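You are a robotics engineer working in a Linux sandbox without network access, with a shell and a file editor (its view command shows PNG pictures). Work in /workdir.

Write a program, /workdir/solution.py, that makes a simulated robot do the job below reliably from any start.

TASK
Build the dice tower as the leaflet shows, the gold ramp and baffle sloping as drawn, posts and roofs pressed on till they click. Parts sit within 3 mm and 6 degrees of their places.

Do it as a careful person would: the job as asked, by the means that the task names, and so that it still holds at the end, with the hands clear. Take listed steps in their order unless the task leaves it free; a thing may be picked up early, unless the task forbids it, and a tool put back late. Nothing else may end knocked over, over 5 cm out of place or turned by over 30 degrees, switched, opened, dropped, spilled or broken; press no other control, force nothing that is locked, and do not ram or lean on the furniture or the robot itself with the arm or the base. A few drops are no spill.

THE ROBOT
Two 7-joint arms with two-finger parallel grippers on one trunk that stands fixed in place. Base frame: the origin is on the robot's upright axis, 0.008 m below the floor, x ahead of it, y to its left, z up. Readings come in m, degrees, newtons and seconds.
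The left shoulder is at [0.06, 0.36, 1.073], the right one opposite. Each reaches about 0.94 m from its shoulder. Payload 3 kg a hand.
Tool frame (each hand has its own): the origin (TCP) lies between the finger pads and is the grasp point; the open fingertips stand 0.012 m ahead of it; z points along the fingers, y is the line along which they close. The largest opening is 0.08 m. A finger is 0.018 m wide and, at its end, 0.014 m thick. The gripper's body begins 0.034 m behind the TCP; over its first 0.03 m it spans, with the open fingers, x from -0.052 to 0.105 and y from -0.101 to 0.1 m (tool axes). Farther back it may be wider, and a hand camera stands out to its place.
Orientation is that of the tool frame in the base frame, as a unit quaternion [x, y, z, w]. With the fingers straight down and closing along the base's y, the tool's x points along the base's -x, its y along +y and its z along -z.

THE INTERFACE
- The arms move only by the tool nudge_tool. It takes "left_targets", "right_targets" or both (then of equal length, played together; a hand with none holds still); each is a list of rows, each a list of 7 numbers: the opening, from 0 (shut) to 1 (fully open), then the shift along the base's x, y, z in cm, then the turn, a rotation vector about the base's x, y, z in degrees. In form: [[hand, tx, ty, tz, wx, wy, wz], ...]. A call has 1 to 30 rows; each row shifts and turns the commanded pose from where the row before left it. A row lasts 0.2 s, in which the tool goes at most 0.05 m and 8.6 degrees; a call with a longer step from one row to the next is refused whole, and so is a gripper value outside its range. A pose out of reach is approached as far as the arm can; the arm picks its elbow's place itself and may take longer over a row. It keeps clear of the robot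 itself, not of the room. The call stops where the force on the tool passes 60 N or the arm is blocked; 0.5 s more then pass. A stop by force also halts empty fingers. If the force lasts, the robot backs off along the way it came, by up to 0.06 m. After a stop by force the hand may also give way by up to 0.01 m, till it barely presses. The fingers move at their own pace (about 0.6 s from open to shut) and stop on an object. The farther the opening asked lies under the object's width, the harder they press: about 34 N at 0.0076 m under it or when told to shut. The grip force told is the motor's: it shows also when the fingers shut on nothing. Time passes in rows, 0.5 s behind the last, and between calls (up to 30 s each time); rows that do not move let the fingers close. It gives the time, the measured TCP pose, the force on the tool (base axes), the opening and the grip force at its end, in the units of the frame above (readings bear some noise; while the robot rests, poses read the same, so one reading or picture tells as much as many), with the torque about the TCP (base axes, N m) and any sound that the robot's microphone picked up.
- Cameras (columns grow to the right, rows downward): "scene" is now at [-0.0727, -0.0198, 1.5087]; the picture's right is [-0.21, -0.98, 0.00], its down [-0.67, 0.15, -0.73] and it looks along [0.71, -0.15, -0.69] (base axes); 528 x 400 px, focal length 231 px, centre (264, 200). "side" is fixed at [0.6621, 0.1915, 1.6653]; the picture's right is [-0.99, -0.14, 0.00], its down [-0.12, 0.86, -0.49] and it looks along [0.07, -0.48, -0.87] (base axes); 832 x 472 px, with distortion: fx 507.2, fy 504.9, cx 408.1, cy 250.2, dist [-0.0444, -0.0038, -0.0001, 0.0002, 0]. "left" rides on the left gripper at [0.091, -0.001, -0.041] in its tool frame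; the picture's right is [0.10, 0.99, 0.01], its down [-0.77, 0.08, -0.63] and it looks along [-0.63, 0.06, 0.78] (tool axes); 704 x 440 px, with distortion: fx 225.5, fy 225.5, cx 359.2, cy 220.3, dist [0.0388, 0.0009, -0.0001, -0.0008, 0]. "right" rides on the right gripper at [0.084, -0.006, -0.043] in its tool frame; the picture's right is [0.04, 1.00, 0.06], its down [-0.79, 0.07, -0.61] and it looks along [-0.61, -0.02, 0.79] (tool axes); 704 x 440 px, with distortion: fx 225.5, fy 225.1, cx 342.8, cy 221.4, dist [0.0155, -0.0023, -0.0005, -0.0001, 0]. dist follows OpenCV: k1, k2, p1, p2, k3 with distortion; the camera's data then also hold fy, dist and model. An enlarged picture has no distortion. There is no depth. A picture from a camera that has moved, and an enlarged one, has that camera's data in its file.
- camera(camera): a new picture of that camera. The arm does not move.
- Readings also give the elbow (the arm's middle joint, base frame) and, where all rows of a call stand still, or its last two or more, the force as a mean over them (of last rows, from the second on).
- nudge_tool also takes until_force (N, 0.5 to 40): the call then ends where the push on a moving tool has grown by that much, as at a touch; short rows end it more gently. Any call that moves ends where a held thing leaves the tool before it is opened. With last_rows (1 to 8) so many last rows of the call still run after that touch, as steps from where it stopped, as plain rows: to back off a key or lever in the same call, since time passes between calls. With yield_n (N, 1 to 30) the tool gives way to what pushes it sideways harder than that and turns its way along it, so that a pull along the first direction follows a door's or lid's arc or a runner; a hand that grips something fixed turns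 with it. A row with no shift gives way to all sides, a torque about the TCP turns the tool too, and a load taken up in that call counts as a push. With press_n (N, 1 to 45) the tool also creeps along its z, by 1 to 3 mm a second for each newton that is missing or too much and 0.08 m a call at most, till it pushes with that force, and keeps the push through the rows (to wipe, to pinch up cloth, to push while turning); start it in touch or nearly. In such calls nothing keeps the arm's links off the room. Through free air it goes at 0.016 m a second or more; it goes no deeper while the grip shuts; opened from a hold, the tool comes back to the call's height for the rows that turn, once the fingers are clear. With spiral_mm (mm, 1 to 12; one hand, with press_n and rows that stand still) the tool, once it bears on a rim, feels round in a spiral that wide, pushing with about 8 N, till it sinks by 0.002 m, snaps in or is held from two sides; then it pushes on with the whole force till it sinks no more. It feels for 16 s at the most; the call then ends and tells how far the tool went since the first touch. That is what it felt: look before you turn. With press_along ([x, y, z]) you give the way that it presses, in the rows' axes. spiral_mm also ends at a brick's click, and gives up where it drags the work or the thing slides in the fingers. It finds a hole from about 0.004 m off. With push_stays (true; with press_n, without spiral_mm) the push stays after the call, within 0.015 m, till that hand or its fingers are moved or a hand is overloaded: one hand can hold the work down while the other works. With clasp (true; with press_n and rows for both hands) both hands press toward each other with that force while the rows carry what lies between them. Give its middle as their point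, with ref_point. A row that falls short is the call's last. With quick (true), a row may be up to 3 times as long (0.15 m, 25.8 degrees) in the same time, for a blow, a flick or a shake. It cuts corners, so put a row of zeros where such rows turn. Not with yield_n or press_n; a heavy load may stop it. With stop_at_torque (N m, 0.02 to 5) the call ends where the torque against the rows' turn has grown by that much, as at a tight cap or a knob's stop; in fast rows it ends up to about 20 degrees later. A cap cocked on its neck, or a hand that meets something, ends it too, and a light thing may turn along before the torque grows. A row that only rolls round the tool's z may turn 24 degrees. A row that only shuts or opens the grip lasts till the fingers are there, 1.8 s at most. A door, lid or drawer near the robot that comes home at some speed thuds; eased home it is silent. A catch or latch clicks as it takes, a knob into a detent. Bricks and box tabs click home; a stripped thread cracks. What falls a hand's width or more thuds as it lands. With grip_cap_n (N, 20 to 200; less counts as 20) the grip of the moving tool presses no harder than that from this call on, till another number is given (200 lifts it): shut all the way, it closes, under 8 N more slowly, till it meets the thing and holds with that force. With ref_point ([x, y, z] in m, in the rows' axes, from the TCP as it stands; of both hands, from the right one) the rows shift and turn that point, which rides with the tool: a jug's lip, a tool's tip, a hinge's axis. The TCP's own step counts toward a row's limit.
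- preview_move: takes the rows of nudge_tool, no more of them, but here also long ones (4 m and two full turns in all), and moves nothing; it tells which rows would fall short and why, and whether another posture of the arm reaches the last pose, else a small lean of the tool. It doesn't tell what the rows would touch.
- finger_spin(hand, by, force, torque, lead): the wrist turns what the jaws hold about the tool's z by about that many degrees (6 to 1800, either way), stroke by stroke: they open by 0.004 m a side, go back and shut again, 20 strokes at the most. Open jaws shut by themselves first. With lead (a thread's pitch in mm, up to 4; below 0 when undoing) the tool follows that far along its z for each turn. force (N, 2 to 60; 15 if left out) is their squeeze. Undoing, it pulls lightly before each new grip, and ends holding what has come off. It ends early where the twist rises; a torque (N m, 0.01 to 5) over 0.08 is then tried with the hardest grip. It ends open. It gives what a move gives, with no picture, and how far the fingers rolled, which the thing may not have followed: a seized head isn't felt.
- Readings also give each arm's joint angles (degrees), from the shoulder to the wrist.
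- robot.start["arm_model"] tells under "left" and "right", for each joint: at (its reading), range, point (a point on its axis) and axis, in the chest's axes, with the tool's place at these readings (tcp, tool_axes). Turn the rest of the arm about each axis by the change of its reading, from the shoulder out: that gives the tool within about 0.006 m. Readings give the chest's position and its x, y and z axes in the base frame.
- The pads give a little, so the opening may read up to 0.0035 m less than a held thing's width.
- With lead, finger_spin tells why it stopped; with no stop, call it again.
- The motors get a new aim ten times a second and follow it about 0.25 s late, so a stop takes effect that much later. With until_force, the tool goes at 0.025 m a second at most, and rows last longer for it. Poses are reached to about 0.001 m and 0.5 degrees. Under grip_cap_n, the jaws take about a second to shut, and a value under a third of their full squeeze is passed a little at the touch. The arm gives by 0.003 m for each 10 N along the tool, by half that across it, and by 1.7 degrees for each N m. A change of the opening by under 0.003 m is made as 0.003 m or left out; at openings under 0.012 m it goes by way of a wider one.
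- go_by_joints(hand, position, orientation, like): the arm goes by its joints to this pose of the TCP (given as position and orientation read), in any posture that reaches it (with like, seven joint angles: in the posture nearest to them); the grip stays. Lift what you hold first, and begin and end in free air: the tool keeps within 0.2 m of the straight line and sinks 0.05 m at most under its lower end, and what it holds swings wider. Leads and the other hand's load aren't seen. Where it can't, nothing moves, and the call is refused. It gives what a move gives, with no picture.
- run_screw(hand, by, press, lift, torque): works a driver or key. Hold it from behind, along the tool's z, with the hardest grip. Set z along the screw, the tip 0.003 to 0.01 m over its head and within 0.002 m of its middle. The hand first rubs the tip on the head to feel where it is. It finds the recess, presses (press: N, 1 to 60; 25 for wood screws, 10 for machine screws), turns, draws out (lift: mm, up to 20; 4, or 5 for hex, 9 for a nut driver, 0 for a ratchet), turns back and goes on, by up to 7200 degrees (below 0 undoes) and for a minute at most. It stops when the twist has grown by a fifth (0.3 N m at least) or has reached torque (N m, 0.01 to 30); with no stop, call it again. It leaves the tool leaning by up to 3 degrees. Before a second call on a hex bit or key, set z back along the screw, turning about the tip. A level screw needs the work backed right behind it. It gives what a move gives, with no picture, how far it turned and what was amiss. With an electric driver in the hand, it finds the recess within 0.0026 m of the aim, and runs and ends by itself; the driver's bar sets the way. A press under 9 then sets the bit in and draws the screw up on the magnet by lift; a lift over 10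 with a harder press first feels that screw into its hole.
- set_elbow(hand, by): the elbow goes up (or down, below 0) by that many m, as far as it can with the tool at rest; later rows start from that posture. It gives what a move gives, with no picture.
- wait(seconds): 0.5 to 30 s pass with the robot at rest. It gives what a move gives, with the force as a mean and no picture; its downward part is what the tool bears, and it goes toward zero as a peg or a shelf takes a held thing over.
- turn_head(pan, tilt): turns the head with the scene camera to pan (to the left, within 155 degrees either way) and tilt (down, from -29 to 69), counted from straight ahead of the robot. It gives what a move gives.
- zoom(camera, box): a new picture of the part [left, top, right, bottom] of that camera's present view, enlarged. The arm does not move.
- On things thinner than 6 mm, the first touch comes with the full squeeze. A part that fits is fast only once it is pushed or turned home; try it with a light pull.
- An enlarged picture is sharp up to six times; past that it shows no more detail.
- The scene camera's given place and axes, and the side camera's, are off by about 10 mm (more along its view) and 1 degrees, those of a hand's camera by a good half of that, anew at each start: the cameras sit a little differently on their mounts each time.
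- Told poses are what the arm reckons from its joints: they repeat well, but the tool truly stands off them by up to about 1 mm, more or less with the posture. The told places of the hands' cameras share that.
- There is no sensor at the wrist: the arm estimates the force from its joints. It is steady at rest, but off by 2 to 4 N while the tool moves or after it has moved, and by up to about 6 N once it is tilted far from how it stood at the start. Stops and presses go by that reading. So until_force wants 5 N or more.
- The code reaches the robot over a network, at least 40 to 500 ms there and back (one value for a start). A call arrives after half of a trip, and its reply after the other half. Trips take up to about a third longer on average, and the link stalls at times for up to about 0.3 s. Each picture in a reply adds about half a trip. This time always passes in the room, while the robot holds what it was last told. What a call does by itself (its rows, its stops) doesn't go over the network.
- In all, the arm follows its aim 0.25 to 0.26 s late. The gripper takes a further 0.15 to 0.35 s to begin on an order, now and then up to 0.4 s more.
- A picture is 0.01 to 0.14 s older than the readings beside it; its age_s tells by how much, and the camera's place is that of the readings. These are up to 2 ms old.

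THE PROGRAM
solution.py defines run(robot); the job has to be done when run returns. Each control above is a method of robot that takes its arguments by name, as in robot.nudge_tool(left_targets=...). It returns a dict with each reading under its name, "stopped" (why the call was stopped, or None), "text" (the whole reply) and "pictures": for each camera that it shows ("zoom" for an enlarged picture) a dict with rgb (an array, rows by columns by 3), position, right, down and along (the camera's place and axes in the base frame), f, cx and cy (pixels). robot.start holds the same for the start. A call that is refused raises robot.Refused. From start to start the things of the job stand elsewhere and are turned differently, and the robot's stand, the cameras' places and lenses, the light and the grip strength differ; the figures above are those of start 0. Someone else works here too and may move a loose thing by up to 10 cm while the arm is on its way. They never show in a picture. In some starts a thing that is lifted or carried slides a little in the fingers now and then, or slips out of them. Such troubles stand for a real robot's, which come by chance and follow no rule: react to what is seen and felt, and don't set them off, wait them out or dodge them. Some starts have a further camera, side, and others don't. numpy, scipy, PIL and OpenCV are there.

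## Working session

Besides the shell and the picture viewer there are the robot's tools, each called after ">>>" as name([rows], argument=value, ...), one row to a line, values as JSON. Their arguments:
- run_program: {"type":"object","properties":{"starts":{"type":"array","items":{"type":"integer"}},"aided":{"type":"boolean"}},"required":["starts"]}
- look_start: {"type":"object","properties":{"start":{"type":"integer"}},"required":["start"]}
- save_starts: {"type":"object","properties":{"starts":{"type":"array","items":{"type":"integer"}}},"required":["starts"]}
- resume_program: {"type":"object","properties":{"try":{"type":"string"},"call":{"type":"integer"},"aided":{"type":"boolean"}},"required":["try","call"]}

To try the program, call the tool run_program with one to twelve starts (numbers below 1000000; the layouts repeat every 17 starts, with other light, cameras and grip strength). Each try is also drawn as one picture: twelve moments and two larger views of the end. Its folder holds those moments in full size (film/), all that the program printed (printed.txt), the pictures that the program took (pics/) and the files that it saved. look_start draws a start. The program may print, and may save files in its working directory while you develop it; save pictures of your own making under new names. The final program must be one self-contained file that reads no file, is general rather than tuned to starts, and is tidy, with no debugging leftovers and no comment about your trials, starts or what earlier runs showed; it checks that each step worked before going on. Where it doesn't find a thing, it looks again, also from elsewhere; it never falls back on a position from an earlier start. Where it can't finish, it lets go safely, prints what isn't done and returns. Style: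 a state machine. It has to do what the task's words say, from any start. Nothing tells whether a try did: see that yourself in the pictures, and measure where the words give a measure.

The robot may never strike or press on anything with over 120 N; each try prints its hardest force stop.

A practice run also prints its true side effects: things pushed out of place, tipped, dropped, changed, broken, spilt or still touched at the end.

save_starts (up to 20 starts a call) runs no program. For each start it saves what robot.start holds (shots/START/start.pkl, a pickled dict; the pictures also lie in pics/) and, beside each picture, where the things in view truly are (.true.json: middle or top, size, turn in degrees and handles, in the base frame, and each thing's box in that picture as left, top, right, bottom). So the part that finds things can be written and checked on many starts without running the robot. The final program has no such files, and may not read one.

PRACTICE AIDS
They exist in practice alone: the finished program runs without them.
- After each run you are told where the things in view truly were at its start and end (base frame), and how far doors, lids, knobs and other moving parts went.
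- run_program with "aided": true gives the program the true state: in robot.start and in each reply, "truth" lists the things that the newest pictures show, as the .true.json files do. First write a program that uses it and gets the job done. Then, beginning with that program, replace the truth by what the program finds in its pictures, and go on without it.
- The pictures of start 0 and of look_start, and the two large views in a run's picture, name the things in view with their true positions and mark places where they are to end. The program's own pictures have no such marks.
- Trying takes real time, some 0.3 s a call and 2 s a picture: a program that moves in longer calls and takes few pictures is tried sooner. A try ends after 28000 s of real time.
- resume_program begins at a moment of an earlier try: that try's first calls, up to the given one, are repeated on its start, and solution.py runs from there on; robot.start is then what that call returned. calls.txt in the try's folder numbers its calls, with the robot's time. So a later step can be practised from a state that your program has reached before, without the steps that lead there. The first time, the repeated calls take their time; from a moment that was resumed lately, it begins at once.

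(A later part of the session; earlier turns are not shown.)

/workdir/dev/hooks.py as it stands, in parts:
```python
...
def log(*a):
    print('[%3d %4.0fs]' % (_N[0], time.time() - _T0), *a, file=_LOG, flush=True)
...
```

>>> run_program(starts=[0,5,6,9], aided=true)

```text
start 0: the program ran to its end; ended at 953 s after 492 calls; force stops 0; side effects: keep low3 is still touched; picture: runs/015_start0/film.png
truly, at the start (base frame, m): tower courtyard middle [0.769, -0.309, 0.762], turned -90.0 degrees; dice ramp middle [0.793, -0.009, 0.763], turned -112.0 degrees; gate wall middle [0.699, -0.572, 0.776], turned 76.0 degrees; window wall middle [0.616, -0.551, 0.776], turned -104.0 degrees; plain wall middle [0.658, -0.561, 0.776], turned -104.0 degrees; window wall middle [0.729, -0.095, 0.776], turned -104.0 degrees; plain wall middle [0.741, -0.582, 0.776], turned -104.0 degrees; window wall middle [0.771, -0.105, 0.776], turned 76.0 degrees; plain wall middle [0.854, -0.126, 0.776], turned -104.0 degrees; window wall middle [0.813, -0.115, 0.776], turned -104.0 degrees; dice baffle middle [0.705, 0.052, 0.762], turned -115.0 degrees; battlement crown middle [0.697, -0.77, 0.757], turned -121.0 degrees; grooved post middle [0.705, -0.192, 0.814], turned -104.0 degrees; grooved post middle [0.747, -0.202, 0.814], turned -104.0 degrees; grooved post middle [0.789, -0.212, 0.814], turned -104.0 degrees; grooved post middle [0.83, -0.223, 0.814], turned -104.0 degrees
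truly, at the end (base frame, m): tower courtyard middle [0.689, -0.34, 0.762], turned -89.0 degrees; dice ramp middle [0.733, -0.339, 0.775], turned -89.0 degrees; gate wall middle [0.696, -0.34, 0.788], turned 91.0 degrees; window wall middle [0.616, -0.551, 0.776], turned -104.0 degrees; plain wall middle [0.734, -0.376, 0.788], turned -179.0 degrees; window wall middle [0.729, -0.095, 0.776], turned -104.0 degrees; plain wall middle [0.771, -0.339, 0.788], turned -89.0 degrees; window wall middle [0.771, -0.105, 0.776], turned 76.0 degrees; plain wall middle [0.735, -0.308, 0.89], turned -179.0 degrees; window wall middle [0.813, -0.115, 0.776], turned -104.0 degrees; dice baffle middle [0.705, 0.052, 0.762], turned -115.0 degrees; battlement crown middle [0.697, -0.77, 0.757], turned -121.0 degrees; grooved post middle [0.771, -0.376, 0.816], turned 180.0 degrees; grooved post middle [0.696, -0.303, 0.816], turned 1.0 degrees; grooved post middle [0.77, -0.301, 0.816], turned 1.0 degrees; grooved post middle [0.697, -0.377, 0.816], turned -89.0 degrees
Trouble('the plain wall does not go into its seat')
parts 8 calls 492 secs 930

start 5: the program ran to its end; ended at 255 s after 133 calls; force stops 0; side effects: none; picture: runs/015_start5/film.png
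truly, at the start (base frame, m): tower courtyard middle [0.741, -0.26, 0.764], turned -90.0 degrees; dice ramp middle [0.885, 0.114, 0.765], turned -77.0 degrees; gate wall middle [0.79, -0.5, 0.777], turned -98.0 degrees; window wall middle [0.814, -0.029, 0.777], turned 82.0 degrees; plain wall middle [0.707, -0.488, 0.777], turned 82.0 degrees; window wall middle [0.856, -0.034, 0.777], turned -98.0 degrees; plain wall middle [0.665, -0.482, 0.777], turned 82.0 degrees; window wall middle [0.749, -0.494, 0.777], turned -98.0 degrees; plain wall middle [0.772, -0.023, 0.777], turned 82.0 degrees; window wall middle [0.73, -0.017, 0.777], turned -98.0 degrees; dice baffle middle [0.782, 0.118, 0.764], turned -103.0 degrees; battlement crown middle [0.642, -0.658, 0.759], turned -137.0 degrees; grooved post middle [0.717, -0.116, 0.815], turned -98.0 degrees; grooved post middle [0.758, -0.122, 0.815], turned -98.0 degrees; grooved post middle [0.8, -0.128, 0.815], turned -98.0 degrees; grooved post middle [0.842, -0.133, 0.815], turned -98.0 degrees
truly, at the end (base frame, m): tower courtyard middle [0.601, -0.178, 0.764], turned -8.0 degrees; dice ramp middle [0.607, -0.135, 0.776], turned -8.0 degrees; gate wall middle [0.79, -0.5, 0.777], turned -98.0 degrees; window wall middle [0.814, -0.029, 0.777], turned 82.0 degrees; plain wall middle [0.707, -0.488, 0.777], turned 82.0 degrees; window wall middle [0.856, -0.034, 0.777], turned -98.0 degrees; plain wall middle [0.665, -0.482, 0.777], turned 82.0 degrees; window wall middle [0.749, -0.494, 0.777], turned -98.0 degrees; plain wall middle [0.772, -0.023, 0.777], turned 82.0 degrees; window wall middle [0.73, -0.017, 0.777], turned -98.0 degrees; dice baffle middle [0.782, 0.118, 0.764], turned -103.0 degrees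; battlement crown middle [0.642, -0.658, 0.759], turned -137.0 degrees; grooved post middle [0.717, -0.116, 0.815], turned -98.0 degrees; grooved post middle [0.761, -0.133, 0.821], turned -98.0 degrees; grooved post middle [0.8, -0.128, 0.815], turned -98.0 degrees; grooved post middle [0.842, -0.133, 0.815], turned -98.0 degrees
Missing('the post is not where it was')
parts 1 calls 133 secs 264

start 6: the program ran to its end; ended at 1213 s after 701 calls; force stops 0; side effects: none; picture: runs/015_start6/film.png
truly, at the start (base frame, m): tower courtyard middle [0.728, -0.226, 0.761], turned -96.0 degrees; dice ramp middle [0.844, 0.102, 0.762], turned -86.0 degrees; gate wall middle [0.816, 0.019, 0.775], turned -96.0 degrees; window wall middle [0.73, 0.028, 0.775], turned -96.0 degrees; plain wall middle [0.771, -0.449, 0.775], turned 84.0 degrees; window wall middle [0.728, -0.444, 0.775], turned -96.0 degrees; plain wall middle [0.684, -0.44, 0.775], turned -96.0 degrees; window wall middle [0.86, 0.015, 0.775], turned 84.0 degrees; plain wall middle [0.814, -0.453, 0.775], turned 84.0 degrees; window wall middle [0.773, 0.023, 0.775], turned 84.0 degrees; dice baffle middle [0.73, 0.2, 0.761], turned -107.0 degrees; battlement crown middle [0.799, -0.568, 0.756], turned -115.0 degrees; grooved post middle [0.72, -0.072, 0.814], turned -96.0 degrees; grooved post middle [0.763, -0.076, 0.814], turned -96.0 degrees; grooved post middle [0.807, -0.08, 0.814], turned -96.0 degrees; grooved post middle [0.85, -0.085, 0.814], turned -96.0 degrees
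truly, at the end (base frame, m): tower courtyard middle [0.706, -0.186, 0.761], turned -126.0 degrees; dice ramp middle [0.742, -0.211, 0.774], turned -126.0 degrees; gate wall middle [0.711, -0.19, 0.787], turned -126.0 degrees; window wall middle [0.764, -0.181, 0.841], turned -36.0 degrees; plain wall middle [0.773, -0.234, 0.787], turned 54.0 degrees; window wall middle [0.719, -0.242, 0.841], turned -36.0 degrees; plain wall middle [0.719, -0.242, 0.787], turned -36.0 degrees; window wall middle [0.711, -0.19, 0.841], turned 54.0 degrees; plain wall middle [0.764, -0.182, 0.787], turned 143.0 degrees; window wall middle [0.772, -0.234, 0.841], turned 54.0 degrees; dice baffle middle [0.742, -0.213, 0.827], turned -126.0 degrees; battlement crown middle [0.741, -0.211, 0.876], turned -126.0 degrees; grooved post middle [0.733, -0.159, 0.816], turned -36.0 degrees; grooved post middle [0.689, -0.22, 0.816], turned -36.0 degrees; grooved post middle [0.794, -0.204, 0.816], turned -36.0 degrees; grooved post middle [0.75, -0.265, 0.816], turned -37.0 degrees
parts 19 calls 701 secs 1206

start 9: the program ran to its end; ended at 1230 s after 639 calls; force stops 0; side effects: the hand isn't clear of keep roof3; picture: runs/015_start9/film.png
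truly, at the start (base frame, m): tower courtyard middle [0.789, -0.15, 0.751], turned -62.0 degrees; dice ramp middle [0.833, 0.278, 0.752], turned -81.0 degrees; gate wall middle [0.756, -0.371, 0.765], turned -89.0 degrees; window wall middle [0.712, -0.371, 0.765], turned -89.0 degrees; plain wall middle [0.752, 0.099, 0.765], turned -89.0 degrees; window wall middle [0.708, 0.099, 0.765], turned -89.0 degrees; plain wall middle [0.796, 0.1, 0.765], turned -89.0 degrees; window wall middle [0.8, -0.37, 0.765], turned -89.0 degrees; plain wall middle [0.84, 0.1, 0.765], turned -89.0 degrees; window wall middle [0.844, -0.37, 0.765], turned -89.0 degrees; dice baffle middle [0.686, 0.217, 0.751], turned -116.0 degrees; battlement crown middle [0.813, -0.528, 0.745], turned -39.0 degrees; grooved post middle [0.709, -0.001, 0.804], turned -89.0 degrees; grooved post middle [0.753, -0.001, 0.804], turned -89.0 degrees; grooved post middle [0.797, 0.0, 0.804], turned -89.0 degrees; grooved post middle [0.841, 0.0, 0.804], turned -89.0 degrees
truly, at the end (base frame, m): tower courtyard middle [0.772, -0.148, 0.751], turned -75.0 degrees; dice ramp middle [0.816, -0.137, 0.764], turned -74.0 degrees; gate wall middle [0.779, -0.146, 0.777], turned -74.0 degrees; window wall middle [0.779, -0.146, 0.831], turned -75.0 degrees; plain wall middle [0.826, -0.173, 0.777], turned -165.0 degrees; window wall middle [0.826, -0.173, 0.831], turned -165.0 degrees; plain wall middle [0.852, -0.126, 0.777], turned -75.0 degrees; window wall middle [0.806, -0.1, 0.831], turned -165.0 degrees; plain wall middle [0.805, -0.1, 0.777], turned -165.0 degrees; window wall middle [0.853, -0.126, 0.831], turned -75.0 degrees; dice baffle middle [0.814, -0.136, 0.817], turned -75.0 degrees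; battlement crown middle [0.816, -0.136, 0.866], turned 15.0 degrees; grooved post middle [0.769, -0.11, 0.806], turned 15.0 degrees; grooved post middle [0.862, -0.163, 0.806], turned -75.0 degrees; grooved post middle [0.789, -0.183, 0.806], turned -75.0 degrees; grooved post middle [0.842, -0.09, 0.806], turned -75.0 degrees
Trouble('the fingers touch something on the way down to the roof')
parts 18 calls 639 secs 1280
```

```bash
cd /workdir && sed -n '/CHOOSE_SITE/,$p' runs/015_start6/log.txt | sed -e 's/  */ /g; s/\[ /[/g; s/stopped in row \([0-9]*\).*changed[^|]*/row \1/' | cut -c1-190 | head -150
```

```text
[64 196s] CHOOSE_SITE 
[64 240s] TAKE roof by right width 24 lean +0 cost 0.5 aside
[66 254s] sight roof [-0.21 -0.31 0.03 0.07] [0.86 0.86 0.84] 
[68 256s] sight roof [0.15 0.26 0.35 0.14] [0.96 0.96 0.95] 
[78 263s] grasped width 23.0/24.3 [0.39 -0. -0.49 0. -0.19 -0. ] [-0.3 -0.1 0.4]
[79 264s] SET_DOWN 
[81 268s] in hand [1.84 -0.22 -1.27 -0. -1.13 0.01] [0.98, 0.97, 0.98, 0.9] w 23.0 
[83 276s] ! row 6
[86 279s] SLIDE 
[88 282s] sight courtyard [0.1 0.26 0.1 0.09] [0.91 0.91 0.61] vs truth [0.1 -0.4 1.3] yaw 0.1 tilt 0/0.0
[90 285s] sight courtyard [-0.45 0.2 0. -0.04] [0.86 0.86 0.52] vs truth [-0.4 -0.1 1.3] yaw 0.0 tilt 0/0.0
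[94 288s] grasped width 5.9/5.9 [-0.18 0. 0.02 0. -0.11 0. ] [1.1 -2.9 -0.1]
[95 293s] ! row 21
[99 297s] sight courtyard [2.57 -0.25 -0.03 0.1 ] [0.91 0.91 0.52] vs truth [0.8 0.1 1.2] yaw -0.2 tilt 0/0.0
[99 299s] DRAG 
[102 306s] sight ramp [-0.86 0.46 0.4 0.18] [0.92 0.92 0.64] vs truth [0.4 0.6 0.5] yaw -0.4 tilt 0/0.0
[104 308s] sight ramp [-0.33 0.19 0.66 0.11] [0.94 0.89 0.88] vs truth [0. 0.8 1.2] yaw -0.3 tilt 0/0.0
[107 310s] ! row 4
[109 315s] SHORT [-1.5 1.3 -6.67]
[110 316s] sight ramp [0.55 -2.35 -0.12 0.1 ] [0.92 0.57 0.54] vs truth [-0.7 0.6 1.1] yaw -0.2 tilt 0/0.0
[110 319s] TAKE ramp by left width 50 lean +8 cost 2.5 aside
[112 323s] sight ramp [-0.17 0.14 -0.06 0.03] [0.95 0.95 0.94] vs truth [-0.9 0.7 1. ] yaw -0.1 tilt 0/0.0
[114 325s] sight ramp [0.11 -0.01 -0. -0.06] [0.96 0.96 0.96] vs truth [-0.7 0.7 1. ] yaw -0.2 tilt 0/0.0
[117 328s] grasped width 49.6/49.6 [-0.33 0. -0.2 0. 0.04 0. ] [1.4 -1.8 1.4]
[118 330s] SET_DOWN 
[120 336s] in hand [-0.59 0.1 -0.15 -0.09 1.18 0.26] [0.8, 0.8, 0.57, 0.8] w 49.6 vs truth [0.6 -0.1 0.7] yaw -0.2 tilt 0/1.2
[122 344s] ! row 7
[125 347s] TAKE ramp by right width 50 lean +0 cost 0.0 [0. 0. -3.]
[128 353s] sight ramp [0.12 -0.4 0.5 0.43] [1. 1. 1.] vs truth [0.8 -0.2 0.7] yaw -0.6 tilt 0/0.0
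[130 356s] sight ramp [-0.11 -0.2 0.22 0.14] [0.89 0.89 0.89] vs truth [0.6 -0.1 0.9] yaw -0.4 tilt 0/0.0
[135 360s] grasped width 49.6/49.6 [-0.37 0. 0.68 0. -0.08 0. ] [0.1 -0.7 -0.9]
[136 361s] FIT 
[138 367s] in hand [-1.05 -0.19 1.13 0.12 0.13 -0.18] [0.79, 0.79, 0.79, 0.83] w 49.6 vs truth [-0.2 0.6 -0.4] yaw -0.1 tilt 0/0.5
[139 368s] sight courtyard [-0.3 -0.18 -0.21 -0.04] [0.86 0.86 0.54] vs truth [0.4 0.2 1. ] yaw -0.2 tilt 0/0.0
[142 374s] aim: hand [-0.75 0.07 -0.3 0.19 -2.55 -0.12] tower [-0.37 0.18 0.23 -0.05 -0.01 0.06] [0.81, 0.94] vs truth [-0.7 0.8 1.1] yaw -0.3 tilt 0/2.7
[152 381s] steered 10 [0.36 -0.17 -0.68] [0.01 0.06 0.01]
[153 383s] ! row 6
[153 383s] {'until_force': 8} STOP at [-0.73 0.23 1.69 0.08 0.46 0.15] F [0.1 -1.3 0.2] w 49.6 
[156 387s] TAKE post by right width 18 lean +0 cost 0.0 [-38. 38. -10.]
[158 391s] sight post [-0.23 -0.37 0.39 -0.02] [0.87 0.86 0.64] vs truth [0.4 0.2 0.7] yaw 0.4 tilt 0/0.0
[160 392s] sight post [0. 0.09 0.19 0.03] [0.87 0.87 0.54] vs truth [0.4 0.1 0.9] yaw 0.4 tilt 0/0.0
[164 396s] grasped width 17.8/17.8 [-0.07 0. 0.46 0. -0.23 0. ] [0.6 -1.4 0.3]
[165 398s] FIT 
[167 404s] in hand [0.04 -0.27 0.59 0.1 -0.26 -0.09] [0.86, 0.86, 0.87, 0.86] w 17.8 vs truth [0. -0. 0.1] yaw 0.5 tilt 0/0.1
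[168 405s] sight courtyard [0.48 -0.16 0.15 0.08] [0.81 0.81 0.46] vs truth [-0.3 -0.3 1.1] yaw -0.1 tilt 0/0.0
[171 413s] aim: hand [0.29 -0.39 0.66 0.11 -0.37 -0.07] tower [-0.24 -0.19 0.43 0.05 -0.04 0.03] [0.85, 0.83] vs truth [-0.1 0.2 0.7] yaw -0.0 tilt 0/0.1
[181 424s] steered 10 [0.13 0.73 -0.05] [0.2 -0.08 0.06]
[182 427s] ! row 9
[182 427s] {'until_force': 8} STOP at [-0.47 0.08 1.26 -0.1 0.11 0.06] F [0.2 -1.4 0.2] w 17.8 
[183 430s] ! heard: snap
[183 430s] {'press_n': 25} free at [-0.85 0.61 0.27 0.16 0.36 0.06] F [-10.4 -4.5 25.9] w 17.8 CLICK
[185 433s] SHORT [0. 0.3 -14. ]
[186 434s] TAKE post by right width 18 lean +0 cost 0.0 [-38. -38. -10.]
[188 437s] sight post [0. 0.2 0.09 0.04] [0.86 0.86 0.68] vs truth [0.8 -0.4 0.9] yaw 0.4 tilt 0/0.0
[190 438s] sight post [-0.02 -0.07 -0.22 0.01] [0.85 0.85 0.45] vs truth [0.8 -0.3 0.7] yaw 0.4 tilt 0/0.0
[193 442s] grasped width 17.8/17.8 [0.03 0. 0.7 -0. 0.35 0. ] [-0.4 -0.7 1.3]
[194 444s] FIT 
[196 449s] in hand [0.27 -0.14 0.98 -0.07 0.47 0.02] [0.92, 0.91, 0.92, 0.93] w 17.8 vs truth [0.4 -0.2 0.4] yaw -0.4 tilt 0/0.3
[197 451s] sight courtyard [0.1 0.39 -0.2 -0.04] [0.88 0.88 0.44] vs truth [0. -0. 0.9] yaw -0.2 tilt 0/0.0
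[200 457s] aim: hand [0.93 -0.29 0.79 -0.02 0.31 -0.01] tower [-0.22 -0.56 -0.14 0.05 0.06 -0.05] [0.93, 0.85] vs truth [0.5 -0.1 0.4] yaw 0.1 tilt 0/0.2
[204 461s] steered 4 [0.02 0.13 0.07] [0.26 0.02 -0.18]
[205 464s] ! row 7
[205 464s] {'until_force': 8} STOP at [-0.1 0.07 1.89 -0.06 0.15 -0.18] F [0.6 0. 0.5] w 17.8 
[206 467s] ! heard: snap
[206 467s] {'press_n': 25} free at [-0.36 0.73 0.69 0.19 0.15 -0.03] F [-9.4 -4.5 24.8] w 17.8 CLICK
[208 470s] SHORT [0.3 0.3 -11.8]
[209 471s] TAKE post by right width 18 lean +10 cost 0.6 [38. 38. -10.]
[211 473s] sight post [0.2 -0.11 -0. -0. ] [0.89 0.89 0.74] vs truth [0. -0.4 0.7] yaw 0.4 tilt 0/0.0
[213 475s] sight post [-0.17 0.34 -0.04 -0.01] [0.89 0.89 0.76] vs truth [0.2 -0.8 0.7] yaw 0.4 tilt 0/0.0
[220 480s] grasped width 17.8/17.8 [-0.16 0. -0.59 0. -0. 0. ] [-0.5 -1.7 -1.2]
[221 482s] FIT 
[223 488s] in hand [0.28 -0. -0.51 0.06 -0.2 0.06] [0.94, 0.94, 0.95, 0.94] w 17.8 vs truth [0.6 0.2 0.2] yaw -0.4 tilt 1/0.6
[224 489s] sight courtyard [-0.6 -0.26 -0.01 -0.04] [0.86 0.84 0.82] vs truth [-0.6 0.1 0.9] yaw -0.2 tilt 0/0.0
[227 495s] aim: hand [-0.09 -0.25 -0.53 -0.09 0.13 0.03] tower [0.02 -0.01 0.34 -0.03 -0.07 -0.02] [0.83, 0.87] vs truth [0.1 -0.4 1. ] yaw 0.1 tilt 0/0.2
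[237 505s] steered 10 [0.35 -0.18 -0. ] [-0.3 0.04 -0.02]
[238 509s] ! row 9
[238 509s] {'until_force': 8} STOP at [-0.17 0.19 1.61 0.14 -0.27 -0.02] F [0.2 -0.9 1. ] w 17.8 
[239 512s] ! heard: snap
[239 512s] {'press_n': 25} free at [-0.59 0.14 0.31 -0. -0.06 0.05] F [-7.9 -1.5 24.8] w 17.8 CLICK
[241 515s] SHORT [0. -0.4 -13.9]
[242 516s] TAKE post by right width 18 lean +15 cost 2.4 [38. -38. -10.]
[244 518s] sight post [0.53 -0.44 -0.01 0.08] [0.93 0.93 0.93] vs truth [0.1 0.5 0.7] yaw 0.5 tilt 0/0.0
[246 520s] sight post [-0.25 0.22 -0.09 -0. ] [0.94 0.94 0.94] vs truth [0.3 0.2 0.6] yaw 0.5 tilt 0/0.0
[249 523s] grasped width 17.8/17.8 [-0.48 0. -0.45 -0. -0.15 0. ] [0.2 -1.6 0.1]
[250 525s] FIT 
[252 531s] in hand [0.37 -0.09 -1.01 0.17 -0.64 -0.26] [0.95, 0.95, 0.97, 0.93] w 17.8 vs truth [0.2 0.3 0.8] yaw -0.1 tilt 0/0.6
[253 533s] sight courtyard [0.11 0.05 0.02 0.03] [0.88 0.88 0.38] vs truth [-0.5 0.1 0.9] yaw -0.2 tilt 0/0.0
[256 540s] aim: hand [0.36 -0.36 -0.67 0.02 -0.56 -0.17] tower [-0.57 0.08 0.06 -0. 0. -0.01] [0.92, 0.9] vs truth [0.8 0.6 0.5] yaw -0.1 tilt 0/0.1
[266 550s] steered 10 [0.13 0.32 0.73] [0.24 0.23 0.09]
[267 554s] ! row 8
[267 554s] {'until_force': 8} STOP at [0.32 0.17 1.75 -0.08 -0.36 -0.36] F [-0.9 -0.5 1.2] w 17.8 
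[268 558s] ! heard: snap
[268 558s] {'press_n': 25} free at [-0.05 0.21 0.55 0.08 -0.06 -0.38] F [-8.9 -1.5 23.8] w 17.8 CLICK
[270 561s] SHORT [-0.1 0.2 -11.9]
[271 562s] TAKE gate wall by left width 65 lean +20 cost 6.8 [-38. 0. 0.]
[274 567s] sight gate wall [0.78 -0.37 0.6 0.22] [0.86 0.86 0.46] vs truth [0.1 0.5 0.7] yaw 0.6 tilt 0/0.0
[276 569s] sight gate wall [0.28 0.1 -0.02 0.08] [0.7 0.7 0.58] vs truth [-0.2 0.4 0.7] yaw 0.7 tilt 0/0.0
[279 572s] grasped width 64.5/65.4 [-0.21 0. -0.9 0. 0.31 -0. ] [1.7 -0.9 0.7]
[280 573s] FIT 
[282 578s] in hand [-1.21 0. -0.93 -0.17 1.06 0.29] [0.74, 0.76, 0.74, 0.77] w 64.5 vs truth [-0.2 0.6 0.7] yaw -0.3 tilt 0/0.7
[283 579s] sight courtyard [-0.36 0.58 0.17 0.2 ] [0.78 0.77 0.59] vs truth [-0.5 0.6 1.1] yaw 0.0 tilt 0/0.0
[286 582s] aim: hand [-2.01 0.18 -0.16 -0.19 2.4 0.28] tower [-0.18 -0.32 0.61 -0.03 0.02 0.02] [0.68, 0.85] vs truth [1. -0.3 0.3] yaw -0.2 tilt 1/1.3
[296 590s] steered 10 [-0.2 0. -0.44] [0.04 0.13 -0.17]
[297 594s] {'until_force': 8} free at [-0.03 -0.38 85.87 0.01 -0.02 -0.16] F [-0.7 -0.2 -0.2] w 64.5 
[300 596s] TAKE plain wall by right width 4 lean +0 cost 0.4 [-0. -38. 0.]
[303 601s] sight plain wall [-0.18 0.26 0.16 -0.1 ] [0.86 0.84 0.84] vs truth [0.4 -0. 0.3] yaw 0.3 tilt 0/0.0
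[305 603s] sight plain wall [-0.17 0.05 0.23 0.03] [0.77 0.77 0.5 ] vs truth [0.2 0. 0.5] yaw 0.4 tilt 0/0.0
[308 606s] grasped width 2.9/4.0 [0.17 0. -0.01 0. -0.01 -0. ] [-0.2 0. 0.4]
[309 607s] FIT 
[311 612s] in hand [0.59 -0.08 -0.79 0.07 0.63 -0.16] [0.74, 0.71, 0.74, 0.68] w 2.9 vs truth [0.4 -0.1 0.7] yaw 0.2 tilt 0/0.8
[312 613s] sight courtyard [0.6 -0.16 0.22 -0.18] [0.84 0.84 0.33] vs truth [-0.1 0.3 1.3] yaw -0.1 tilt 0/0.0
[315 616s] aim: hand [0.74 -0.19 0.05 -0.09 0.6 -0.45] tower [0.03 -0.03 -0.16 -0.07 -0. 0.03] [0.78, 0.82] vs truth [0.1 -0.4 0.2] yaw 0.4 tilt 1/0.1
[316 617s] steered 1 [-0.13 -0.05 0.17] [0.01 0.46 0.1 ]
[318 629s] ! row 22
[318 629s] {'until_force': 8} STOP at [0.03 0.03 21.78 0.38 0.26 0.21] F [-1. -2.1 0.4] w 2.9 
[321 632s] TAKE plain wall by right width 4 lean +0 cost 0.4 [38. -0. 0.]
[323 634s] sight plain wall [0.04 -0.12 -0.17 0.01] [0.9 0.9 0.6] vs truth [0.1 0.4 0.3] yaw 0.4 tilt 0/0.0
[325 636s] sight plain wall [-0.2 0.24 0.18 0.03] [0.73 0.73 0.47] vs truth [-0.1 0.6 0.5] yaw 0.4 tilt 0/0.0
[330 639s] grasped width 2.9/4.0 [0.11 0. -0.22 -0. -0.08 -0. ] [-0.9 -0.7 0.3]
[331 641s] FIT 
[333 645s] in hand [0.15 -0.05 -0.75 -0.16 1.02 -0.06] [0.92, 0.9, 0.93, 0.89] w 2.9 vs truth [-0.4 -0.4 0.8] yaw 0.2 tilt 1/1.0
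[334 647s] sight courtyard [-0.18 -0.09 -0.1 0.02] [0.84 0.84 0.37] vs truth [-0.3 0.3 1.2] yaw -0.1 tilt 0/0.0
[337 650s] aim: hand [-0.26 -0.12 -0.27 -0.15 1.48 -0.07] tower [-0.02 -0.13 0.07 -0.05 -0.03 0.01] [0.86, 0.83] vs truth [-0.3 -0.2 0.3] yaw -0.2 tilt 1/0.6
[347 658s] steered 10 [-0.26 0.46 -0.11] [0.28 -0.14 0.29]
[349 673s] ! row 22
[349 673s] {'until_force': 8} STOP at [0.35 -0.21 21.49 -0.1 0.01 0.29] F [-0.6 -0.1 2. ] w 2.9 
[352 677s] TAKE plain wall by right width 4 lean +0 cost 0.5 [0. 38. 0.]
[354 679s] sight plain wall [0.14 -0.16 0.18 -0.01] [0.87 0.87 0.43] vs truth [0.5 0.2 0.7] yaw 0.4 tilt 0/0.0
[356 681s] sight plain wall [-0.16 0.16 0.32 0. ] [0.83 0.83 0.44] vs truth [0.3 0.4 1. ] yaw 0.4 tilt 0/0.0
[362 685s] grasped width 2.9/4.0 [-0.29 0. -0.12 -0. 0.26 0. ] [-0.5 -1.7 1.2]
[363 686s] FIT 
[365 691s] in hand [-0.16 -0.06 0.06 -0.14 0.94 0.14] [0.88, 0.86, 0.83, 0.82] w 2.9 vs truth [0.5 -0.5 0.6] yaw 0.1 tilt 1/1.0
[366 692s] sight courtyard [0. -0.21 0.05 -0.08] [0.78 0.78 0.37] vs truth [-0.4 0.2 1.3] yaw -0.2 tilt 0/0.0
[369 696s] aim: hand [-0.67 -0.19 0.41 -0.15 1.96 -0.58] tower [0.27 -0.15 0. -0.15 0.02 0.07] [0.75, 0.79] vs truth [-0.2 -0.6 0.3] yaw 0.2 tilt 0/1.3
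[379 704s] steered 10 [-0.29 0.46 -0.06] [0.27 0.08 -0.16]
[381 719s] {'until_force': 8} free at [0.13 -0.13 23.84 -0.18 -0.06 -0.02] F [-1.1 -2.2 3.6] w 2.9 
[384 724s] TAKE baffle by left width 48 lean +0 cost 2.7 aside
[387 729s] sight baffle [-0.58 0.24 0.21 0.17] [0.95 0.95 0.95] vs truth [-0.2 1.1 0.2] yaw 0.2 tilt 0/0.0
[389 731s] sight baffle [0.53 -0.09 0.34 0.02] [0.92 0.92 0.58] vs truth [0.3 0.8 0.6] yaw 0.3 tilt 0/0.0
[392 735s] grasped width 47.2/47.6 [-0.25 0. 0.26 0. 0.21 0. ] [0.6 -0.6 2.1]
[393 736s] SET_DOWN 
[395 741s] in hand [0.09 0.13 -0.44 -0.24 0.01 0.21] [0.98, 0.97, 0.97, 0.99] w 47.0 vs truth [0.6 -0.6 0.9] yaw 0.1 tilt 0/0.3
[397 749s] ! row 6
[400 752s] TAKE baffle by right width 48 lean +5 cost 2.2 [0. 0. 50.]
[403 756s] sight baffle [-0.1 0.26 -0.27 -0.31] [0.78 0.78 0.55] vs truth [-0.3 -0.4 -0. ] yaw -0.3 tilt 0/0.0
[405 758s] sight baffle [-0.12 0.15 0.71 0.03] [0.96 0.96 0.95] vs truth [-0.1 -0.3 0.7] yaw -0.3 tilt 0/0.0
[411 763s] grasped width 47.5/47.6 [-0.04 0. -0.34 0. 0.11 0. ] [-0.8 -0.7 0.4]
[412 764s] FIT 
[414 769s] in hand [-0.66 -0.04 -0.31 -0.32 0.1 0.16] [0.78, 0.77, 0.67, 0.53] w 47.5 vs truth [-0.3 0.3 0.3] yaw 0.2 tilt 1/0.8
[415 771s] sight courtyard [0.06 -0.02 0.12 0.01] [0.79 0.79 0.78] vs truth [-0.3 0.1 1.4] yaw -0.2 tilt 0/0.0
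```

View /workdir/runs/015_start6/film.png

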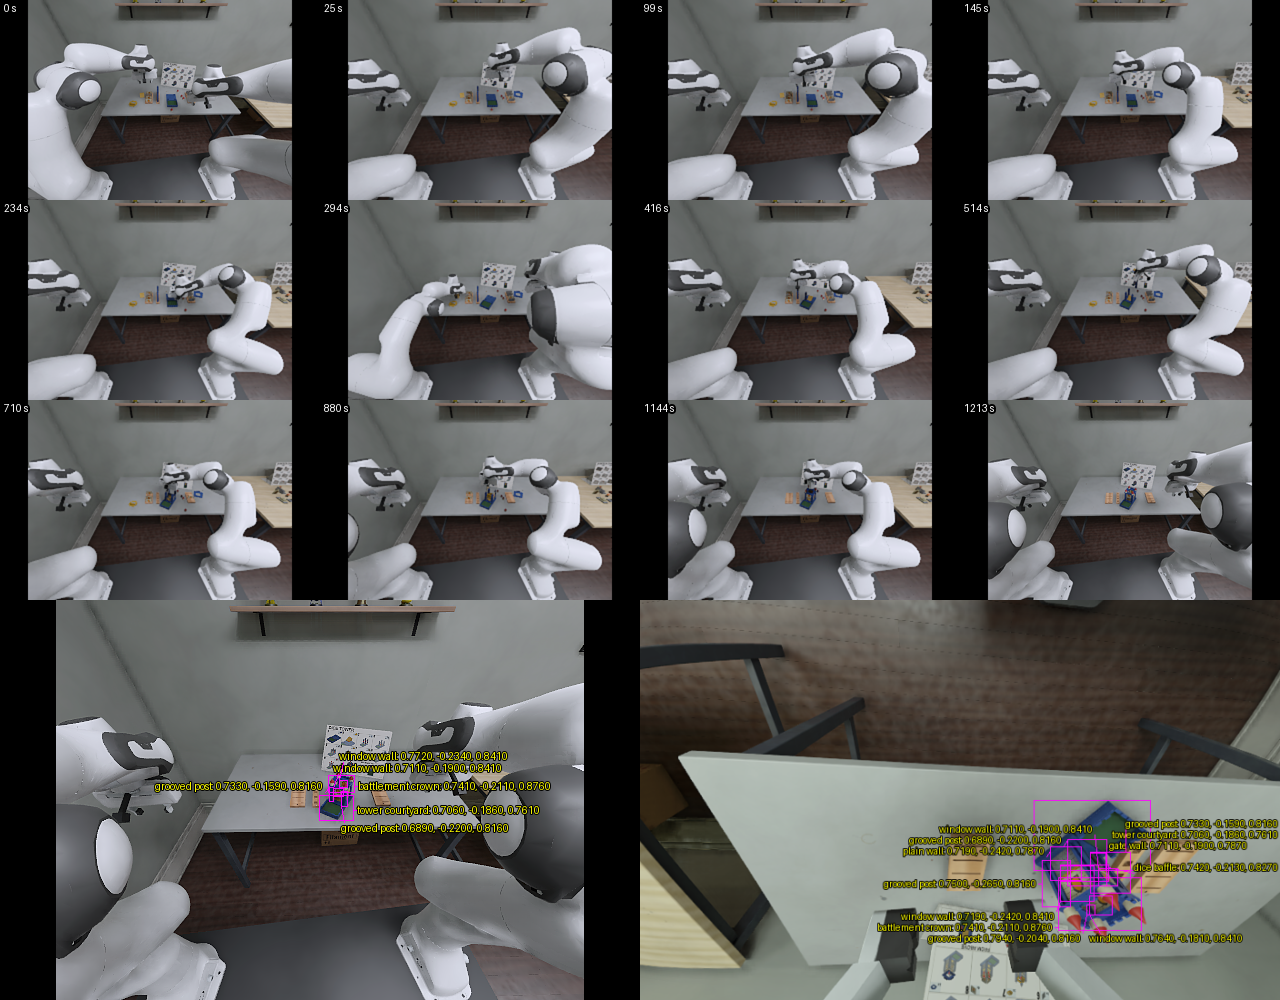

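```bash
cd /workdir && cat > dev/lg.sh <<'E'
#!/bin/bash
# lg.sh run from to [grep -v pattern]
awk -v a=$2 -v b=$3 '{s=$0; gsub(/[\[\]]/," ",s); split(s,f," "); if ($0 !~ /^\[/) {if (on) print} else {on=(f[1]+0>=a && f[1]+0<=b); if (on) print}}' /workdir/runs/$1/log.txt | sed -e 's/^\[ *\([0-9]*\) *[0-9]*s\]/\1/; s/  */ /g; s/\[ /[/g; s/ \]/]/g; s/stopped in row \([0-9]*\).*changed[^|]*/row \1/; s/\([0-9]\.[0-9]\)[0-9]\( -\?[0-9]\+\.[0-9]*\)\{0\}\b\(XX\)/\1/g; s/vs truth/T/; s/until_force/uf/' | grep -Ev "${4:-^$}" | cut -c1-200
E
chmod +x dev/lg.sh; dev/lg.sh 015_start6 415 800 'sight|grasped|in hand|FIT|! row|steered'; echo; dev/lg.sh 015_start5 0 140 | sed -n '/SLIDE/,$p' | grep -v '^ '; echo;  dev/lg.sh 015_start9 590 700 '^ '
```

```text
418 aim: hand [-0.49 0.04 -0.13 -0.54 0.18 0.03] tower [0.1 0.12 0.09 0.03 -0.15 0.05] [0.75, 0.82] T [-0.5 0.6 0.] yaw 0.3 tilt 0/0.1
429 {'uf': 8} free at [0.07 -0.3 0.67 0.04 0.11 -0.01] F [1. 0.1 0.7] w 47.5 
432 TAKE window wall by right width 4 lean +0 cost 0.0 [-0. -38. 54.]
446 aim: hand [-0.12 -0.26 0.84 -0.28 0.71 0.27] tower [-0.06 0.19 0.06 -0.17 0.03 -0.01] [0.91, 0.8] T [0.5 -0.2 0.2] yaw -0.5 tilt 0/0.1
450 {'uf': 8} free at [-0.09 -0.55 0.08 -0.07 -0.08 0.16] F [-0.6 -0.8 2.3] w 2.9 
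453 TAKE window wall by right width 4 lean +0 cost 0.4 [0. 38. 54.]
473 aim: hand [-0.12 -0.22 0.84 -0.18 1.58 0.12] tower [-0.13 -0.09 -0.08 0.18 -0.04 0.1] [0.91, 0.75] T [-0.2 0.2 -1.1] yaw 0.1 tilt 2/0.7
485 {'uf': 8} free at [-0.42 -0.1 -0.18 0.06 -0.08 0.27] F [-0.1 -0.1 1.1] w 2.9 
488 TAKE window wall by right width 4 lean +10 cost 2.1 [38. -0. 54.]
510 aim: hand [1.01 -0.03 -0.69 -0.21 -0.13 -0.72] tower [0.17 -0.2 0.44 0.07 0.07 -0.01] [0.84, 0.72] T [-0.5 -0.4 0.7] yaw 0.4 tilt 0/0.2
521 {'uf': 8} STOP at [-1.24 0.42 49.06 -0.05 0.16 0.06] F [0. 0. 0.5] w 2.9 
524 aim: hand [0.53 0.21 -1.07 -0.29 1.07 -0.33] tower [0.26 -0.18 0.23 0.08 0.05 0.02] [0.91, 0.72] T [-0.6 -1.4 0.9] yaw 0.4 tilt 0/1.2
535 {'uf': 8} STOP at [-0.72 0.6 49.41 0.06 -0.06 -0.28] F [-0.3 -2.4 2.7] w 2.9 
538 aim: hand [-0.44 0.09 -0.96 -0.22 0.84 -0.44] tower [0.04 -0.37 0.19 0.07 0.06 0.02] [0.88, 0.74] T [-0.5 0.4 1.] yaw 0.2 tilt 1/0.4
547 {'uf': 8} free at [0.26 0.19 1.03 0.09 0.01 -0.19] F [-1.1 -1.1 4.7] w 2.9 
550 TAKE window wall by left width 65 lean +30 cost 8.0 [-38. 0. 54.]
565 aim: hand [-0.23 0.64 0.18 -0.41 0.36 0.1] tower [-0.02 -0.27 -0.11 0. 0.07 -0.03] [0.96, 0.8] T [-0.2 0.4 0.7] yaw 0.1 tilt 1/0.6
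567 {'uf': 8} free at [-0.15 0.11 31.01 -0.11 0.16 -0.01] F [0.5 0.5 -0.3] w 64.5 
570 TAKE crown by right width 6 lean +0 cost 0.0 [0. 0. 104.]
585 aim: hand [-0.53 -0.51 0.4 0.36 -0.29 0.13] tower [-0.25 -0.08 -0.26 -0.11 0.08 -0.05] [0.84, 0.85] T [-0.2 -0.1 0.1] yaw -0.2 tilt 0/0.3
588 {'uf': 8} STOP at [0.62 -0.96 0.07 -0.1 -0.06 -0.26] F [-0.7 -0.8 0.7] w 5.0 
591 TAKE roof by right width 24 lean +0 cost 0.0 [-38. 38. 109.]
606 aim: hand [0.39 -0.48 -1.08 -0.02 -0.36 -0.05] tower [-0.33 0.32 0.06 -0.03 -0.09 -0.1] [0.94, 0.77] 
615 ! heard: snap | row 8
615 {'uf': 8} STOP at [0.45 -0.41 1.08 0.01 0.24 -0.05] F [0.7 -0.7 0.5] w 23.0 CLICK
618 TAKE roof by right width 24 lean +0 cost 0.0 [38. -38. 109.]
636 aim: hand [0.38 -0.18 -1.66 0.1 -0.1 -0.02] tower [0.12 0.04 0.33 -0.03 -0.07 -0.03] [0.97, 0.79] 
638 ! heard: snap | row 9
638 {'uf': 8} STOP at [-0.26 -0.54 0.75 -0.07 0.28 -0.22] F [-2.3 -0.6 -0.8] w 22.7 CLICK
641 TAKE roof by right width 24 lean +0 cost 0.0 [38. 38. 109.]
657 aim: hand [1.9 -0.21 -0.87 -0.15 -0.51 -0.01] tower [-0.1 0.18 0.27 -0.11 -0.02 0.05] [0.97, 0.77] 
668 {'uf': 8} STOP at [0.32 -0.45 1.82 -0.13 0.21 -0.24] F [0. -1.8 1.4] w 22.8 
669 ! heard: snap
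669 {'press_n': 25} free at [0.44 -1.17 0.52 -0.4 -0.19 -0.16] F [-7.1 -5. 26.2] w 22.8 CLICK
671 SHORT [-1. 0.1 -15.7]
672 TAKE roof by right width 24 lean -24 cost 5.7 [-38. -38. 109.]
688 aim: hand [1.6 -0.34 -0.37 0.03 -0.16 0.03] tower [-0.15 0.21 0.15 0.19 -0.07 -0.14] [0.97, 0.66] 
696 ! heard: snap | row 8
696 {'uf': 8} STOP at [0.07 0.47 0.82 -0.01 0.03 -0.05] F [-0.1 -2.5 -1.1] w 22.7 CLICK
699 FINISH 

60 SLIDE 
62 sight courtyard [0.23 0.05 -0.33 -0.02] [0.87 0.87 0.44] T [-1.4 -0.8 0.5] yaw -0.8 tilt 0/0.0
64 sight courtyard [0.19 0.37 -0.05 0.03] [0.83 0.83 0.48] T [-1.2 -0.5 0.4] yaw -0.8 tilt 0/0.0
68 grasped width 5.8/5.8 [-0.48 0. -0.05 0. -0.46 0.] [-1.5 -3.3 1.3]
74 sight courtyard [-0.05 0.25 0.14 -0.13] [0.85 0.85 0.49] T [-1. -0.7 0.9] yaw -0.2 tilt 0/0.0
74 DRAG 
77 sight ramp [1.39 3.14 0.18 0.29] [0.97 0.96 0.96] T [-0.1 0. -0.2] yaw 0.1 tilt 0/0.0
79 sight ramp [-0.77 -1.02 -0.15 0.18] [0.82 0.82 0.82] T [-0.6 -1.1 -0.4] yaw 0.3 tilt 0/0.0
89 ! stops so far: 1 | stopped in row 2 (left hand): the arm was blocked (hand on something outside); the commanded pose is now the measured one
90 ! stops so far: 1 | row 5
91 ! stops so far: 1
92 ! stops so far: 1
92 SHORT [-0.4 0.6 -5.13]
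93 sight ramp [1.01 0.75 0.22 -0.07] [0.97 0.97 0.5] T [0.2 0.1 -0.2] yaw 0.2 tilt 0/0.0
93 TAKE ramp by left width 48 lean -8 cost 3.4 [0. 0. -3.]
94 ! stops so far: 1
95 sight ramp [0.67 -0.51 0.69 -0.21] [1. 1. 1.] T [1. -0.2 0.5] yaw 0.0 tilt 0/0.0
96 ! stops so far: 1
97 sight ramp [-0.42 0.04 0.07 0.03] [0.94 0.94 0.94] T [0.5 -0.3 0.6] yaw 0.0 tilt 0/0.0
98 ! stops so far: 1
99 ! stops so far: 1
100 ! stops so far: 1
100 grasped width 47.0/48.0 [-0.47 0. -0.29 -0. -0.11 -0.] [-0.7 0.7 1.8]
101 ! stops so far: 1
101 FIT 
102 ! stops so far: 1
103 in hand [-0.81 0.31 -1.01 0.05 -1.62 0.38] [0.98, 0.98, 0.97, 0.98] w 47.0 T [0. -0.1 1.1] yaw -0.6 tilt 0/1.4
104 sight courtyard [1.01 -0.38 0.12 0.09] [0.87 0.87 0.86] T [-0.5 0.2 1.] yaw -0.1 tilt 0/0.0
105 ! stops so far: 1
107 aim: hand [-1.11 0.17 -0.81 -0.06 -0.53 0.27] tower [-0.29 -0.27 0.2 0.08 -0.01 0.03] [0.83, 0.82] T [0.2 0. 1.] yaw 0.1 tilt 2/1.1
108 ! stops so far: 1
109 ! stops so far: 1
110 ! stops so far: 1
111 ! stops so far: 1
112 ! stops so far: 1
113 ! stops so far: 1
114 ! stops so far: 1
115 ! stops so far: 1
116 ! stops so far: 1
117 ! stops so far: 1
117 steered 10 [0.31 -0.28 0.88] [0.09 0.31 0.07]
118 ! stops so far: 1 | row 6
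118 {'uf': 8} STOP at [-0.25 -0.47 -0.03 0.23 0.03 0.06] F [-1.6 -0.1 1.5] w 47.0 
119 ! stops so far: 1
120 ! stops so far: 1
121 ! stops so far: 1
121 TAKE post by right width 17 lean +0 cost 0.0 [-37. -37. -10.]
122 ! stops so far: 1
123 ! stops so far: 1
124 sight post [-0.46 -0.83 0.69 0.] [0.85 0.84 0.74] T [0.1 0.4 0.9] yaw -0.4 tilt 0/0.0
125 ! stops so far: 1
126 sight post [0.2 -0.04 0.25 0.01] [0.87 0.87 0.42] T [-0.1 0.4 1.2] yaw -0.4 tilt 0/0.0
127 ! stops so far: 1
128 ! stops so far: 1
129 ! stops so far: 1
130 ! stops so far: 1
131 ! stops so far: 1
131 grasped width 17.3/17.3 [0.01 0. -0.38 0. 0.14 0.] [-1. -2.3 1.6]
132 ! stops so far: 1
132 FIT 
133 ! stops so far: 1 | stopped in row 4 (right hand): the held thing left the tool; the commanded pose is now the measured one
133 carry_over TROUBLE the post is not where it was shares [0.87 0.87 0.42]
133 Traceback (most recent call last):
<run_path>.Missing: the post is not where it was

590 in hand [0.2 -0.48 -0.17 -0.13 0.16 0.] [0.95, 0.95, 0.94, 0.77] w 22.6 
591 sight courtyard [-0.3 0.03 -0.02 0.] [0.78 0.78 0.73] T [-0.1 -0.4 1.8] yaw 0.3 tilt 0/0.0
594 aim: hand [-0.03 -0.09 -0.24 -0.07 0.49 0.01] tower [0.18 0.51 -0.19 -0.1 -0.03 -0.28] [0.91, 0.78] 
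597 steered 3 [0.16 0.14 -0.35] [0.13 0.17 -0.05]
598 ! row 9
598 {'uf': 8} STOP at [-0.16 -0.07 1.71 -0.16 0.11 -0.05] F [1.6 0. 0.] w 22.6 
599 {'press_n': 25} free at [0.24 0.25 1.41 0.37 -0.15 -0.05] F [-3.2 -0.4 25.3] w 22.6 
600 ! heard: snap
600 {'press_n': 36} free at [0.5 0.02 0.21 0.39 -0.31 -0.16] F [-9.2 -3.7 35.8] w 22.6 CLICK
602 SHORT [0.4 0.6 -18.4]
603 TAKE roof by right width 24 lean +12 cost 2.6 [38. -38. 110.]
605 sight roof [1.21 -0.97 -0.03 1.4] [0.88 0.87 0.86] 
607 sight roof [-0.19 -0.14 -0.07 -1.37] [0.93 0.92 0.91] 
616 grasped width 23.3/24.4 [0.26 0. -0.09 -0. -0.06 0.] [-0.3 -1.9 -1.7]
617 FIT 
619 in hand [-0.05 0.08 0.28 -0.06 -0.46 0.06] [0.93, 0.93, 0.93, 0.92] w 23.3 
620 sight courtyard [0.65 -0.4 0.56 -0.01] [0.78 0.77 0.49] T [0.7 -0.6 2.4] yaw 0.3 tilt 0/0.0
623 aim: hand [-0.17 -0.07 -0.3 -0.1 -0.49 0.11] tower [-0.07 -0.05 -0.03 -0. 0.03 0.03] [0.91, 0.8] 
626 steered 3 [0.14 -0.2 0.08] [-0. -0.14 0.05]
627 ! row 9
627 {'uf': 8} STOP at [0.48 -0.06 1.54 0.13 -0.33 0.11] F [1. -0.8 -0.8] w 23.3 
628 {'press_n': 25} free at [0.88 -0.15 1.15 0.11 -0.69 0.08] F [-4.9 -2.3 24.] w 22.9 
629 ! heard: snap
629 {'press_n': 36} free at [0.64 -0.15 0.25 0.17 -0.91 0.07] F [-8. -3.1 35.6] w 22.9 CLICK
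631 SHORT [0.3 0.2 -17.]
632 SHORT [-0.9 0. -6.25]
632 TAKE roof by right width 24 lean -36 cost 11.2 [38. 38. 110.]
635 sight roof [1.35 -1.77 0.04 1.75] [1. 1. 0.99] 
637 sight roof [-0.1 0.15 -0.02 0.51] [0.9 0.9 0.89] 
639 ! row 14
639 grasp TROUBLE the fingers touch something on the way down to the roof shares [0.9 0.9 0.89]
639 Traceback (most recent call last):
<run_path>.Trouble: the fingers touch something on the way down to the roof
```

```bash
cd /workdir && grep -n TAKE runs/015_start0/log.txt | tail -1; dev/lg.sh 015_start0 0 500 '! row|steered|^ ' | tac | sed '/TAKE/q' | tac | head -16; grep -h -A8 SLIDE runs/015_start*/log.txt | grep '!' | cut -c1-260
```

```text
160:[351  726s] TAKE plain wall by right width 64 lean -15 cost 5.5 [ 0. 37.  0.]
351 TAKE plain wall by right width 64 lean -15 cost 5.5 [0. 37. 0.]
353 sight plain wall [0.03 -0.13 -0.26 0.01] [0.95 0.95 0.56] T [0.9 1.2 0.1] yaw 0.1 tilt 0/0.0
355 sight plain wall [0.51 -0.04 0.09 0.03] [0.89 0.89 0.74] T [0.4 1.4 0.2] yaw 0.1 tilt 0/0.0
359 grasped width 63.8/64.4 [-0.1 0. 0.1 0. -0.28 0.] [0.3 0.6 -1.1]
360 FIT 
362 in hand [-1.98 0.18 1.09 -0.17 -4.5 -0.08] [0.71, 0.71, 0.68, 0.82] w 63.8 T [0.4 4.6 -1.6] yaw 0.7 tilt 0/4.4
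363 sight courtyard [0.01 0.15 0.1 0.07] [0.76 0.76 0.37] T [1. 0.9 2.1] yaw -0.2 tilt 0/0.0
366 aim: hand [-2.37 0.34 1.29 -0.31 -4.63 -0.24] tower [0.24 -0.17 -0.26 -0.04 -0. 0.03] [0.74, 0.81] T [-0.4 4.6 -1.8] yaw -0.2 tilt 4/0.2
368 {'uf': 8} STOP at [0.71 -0.26 100.09 0.19 -0.09 -0.02] F [-0.3 1.7 -0.1] w 63.8 
371 aim: hand [-3.06 0.28 1.63 -0.28 -4.15 -0.07] tower [0.2 -0.22 -0.3 -0.04 -0.01 0.03] [0.76, 0.82] T [-0.7 4.4 -1.7] yaw -0.3 tilt 4/0.3
373 {'uf': 8} STOP at [0.4 -0.14 99.47 0.12 0.39 -0.17] F [-0.6 0.9 -0.6] w 63.8 
376 aim: hand [-2.46 0.54 1.47 -0.42 -4.58 -0.26] tower [0.17 0.05 -0.26 -0.03 -0.01 0.01] [0.76, 0.83] T [0. 4.6 -1.8] yaw 0.3 tilt 4/0.4
380 {'uf': 8} STOP at [0.57 -0.17 99.68 0.3 -0.03 -0.01] F [-0.3 1.4 0.8] w 63.8 
383 aim: hand [-2.46 0.42 1.25 -0.36 -4.17 -0.11] tower [0.07 -0.12 -0.1 -0.03 -0.01 0.02] [0.76, 0.81] T [-0.1 5.1 -2.] yaw -0.2 tilt 5/0.6
390 {'uf': 8} STOP at [-0.21 -0.88 99.93 -0.13 0.14 0.4] F [-0.6 0.6 1.8] w 63.8 
393 aim: hand [-2.58 0.46 1.59 -0.33 -4.42 -0.15] tower [0.1 -0.01 -0.14 -0.03 -0.02 0.02] [0.75, 0.82] T [-0.5 4.5 -1.6] yaw -0.2 tilt 4/0.3
[ 89  207s]    ! stops so far: 1 | stopped in row 2 (left hand): the arm was blocked (hand on something outside); the commanded pose is now the measured one
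[ 95  293s]    ! stopped in row 21 (right hand): the force on the tool changed by as much as was asked; 
[ 92  406s]    ! stopped in row 9 (right hand): the force on the tool changed by as much as was asked; 
```

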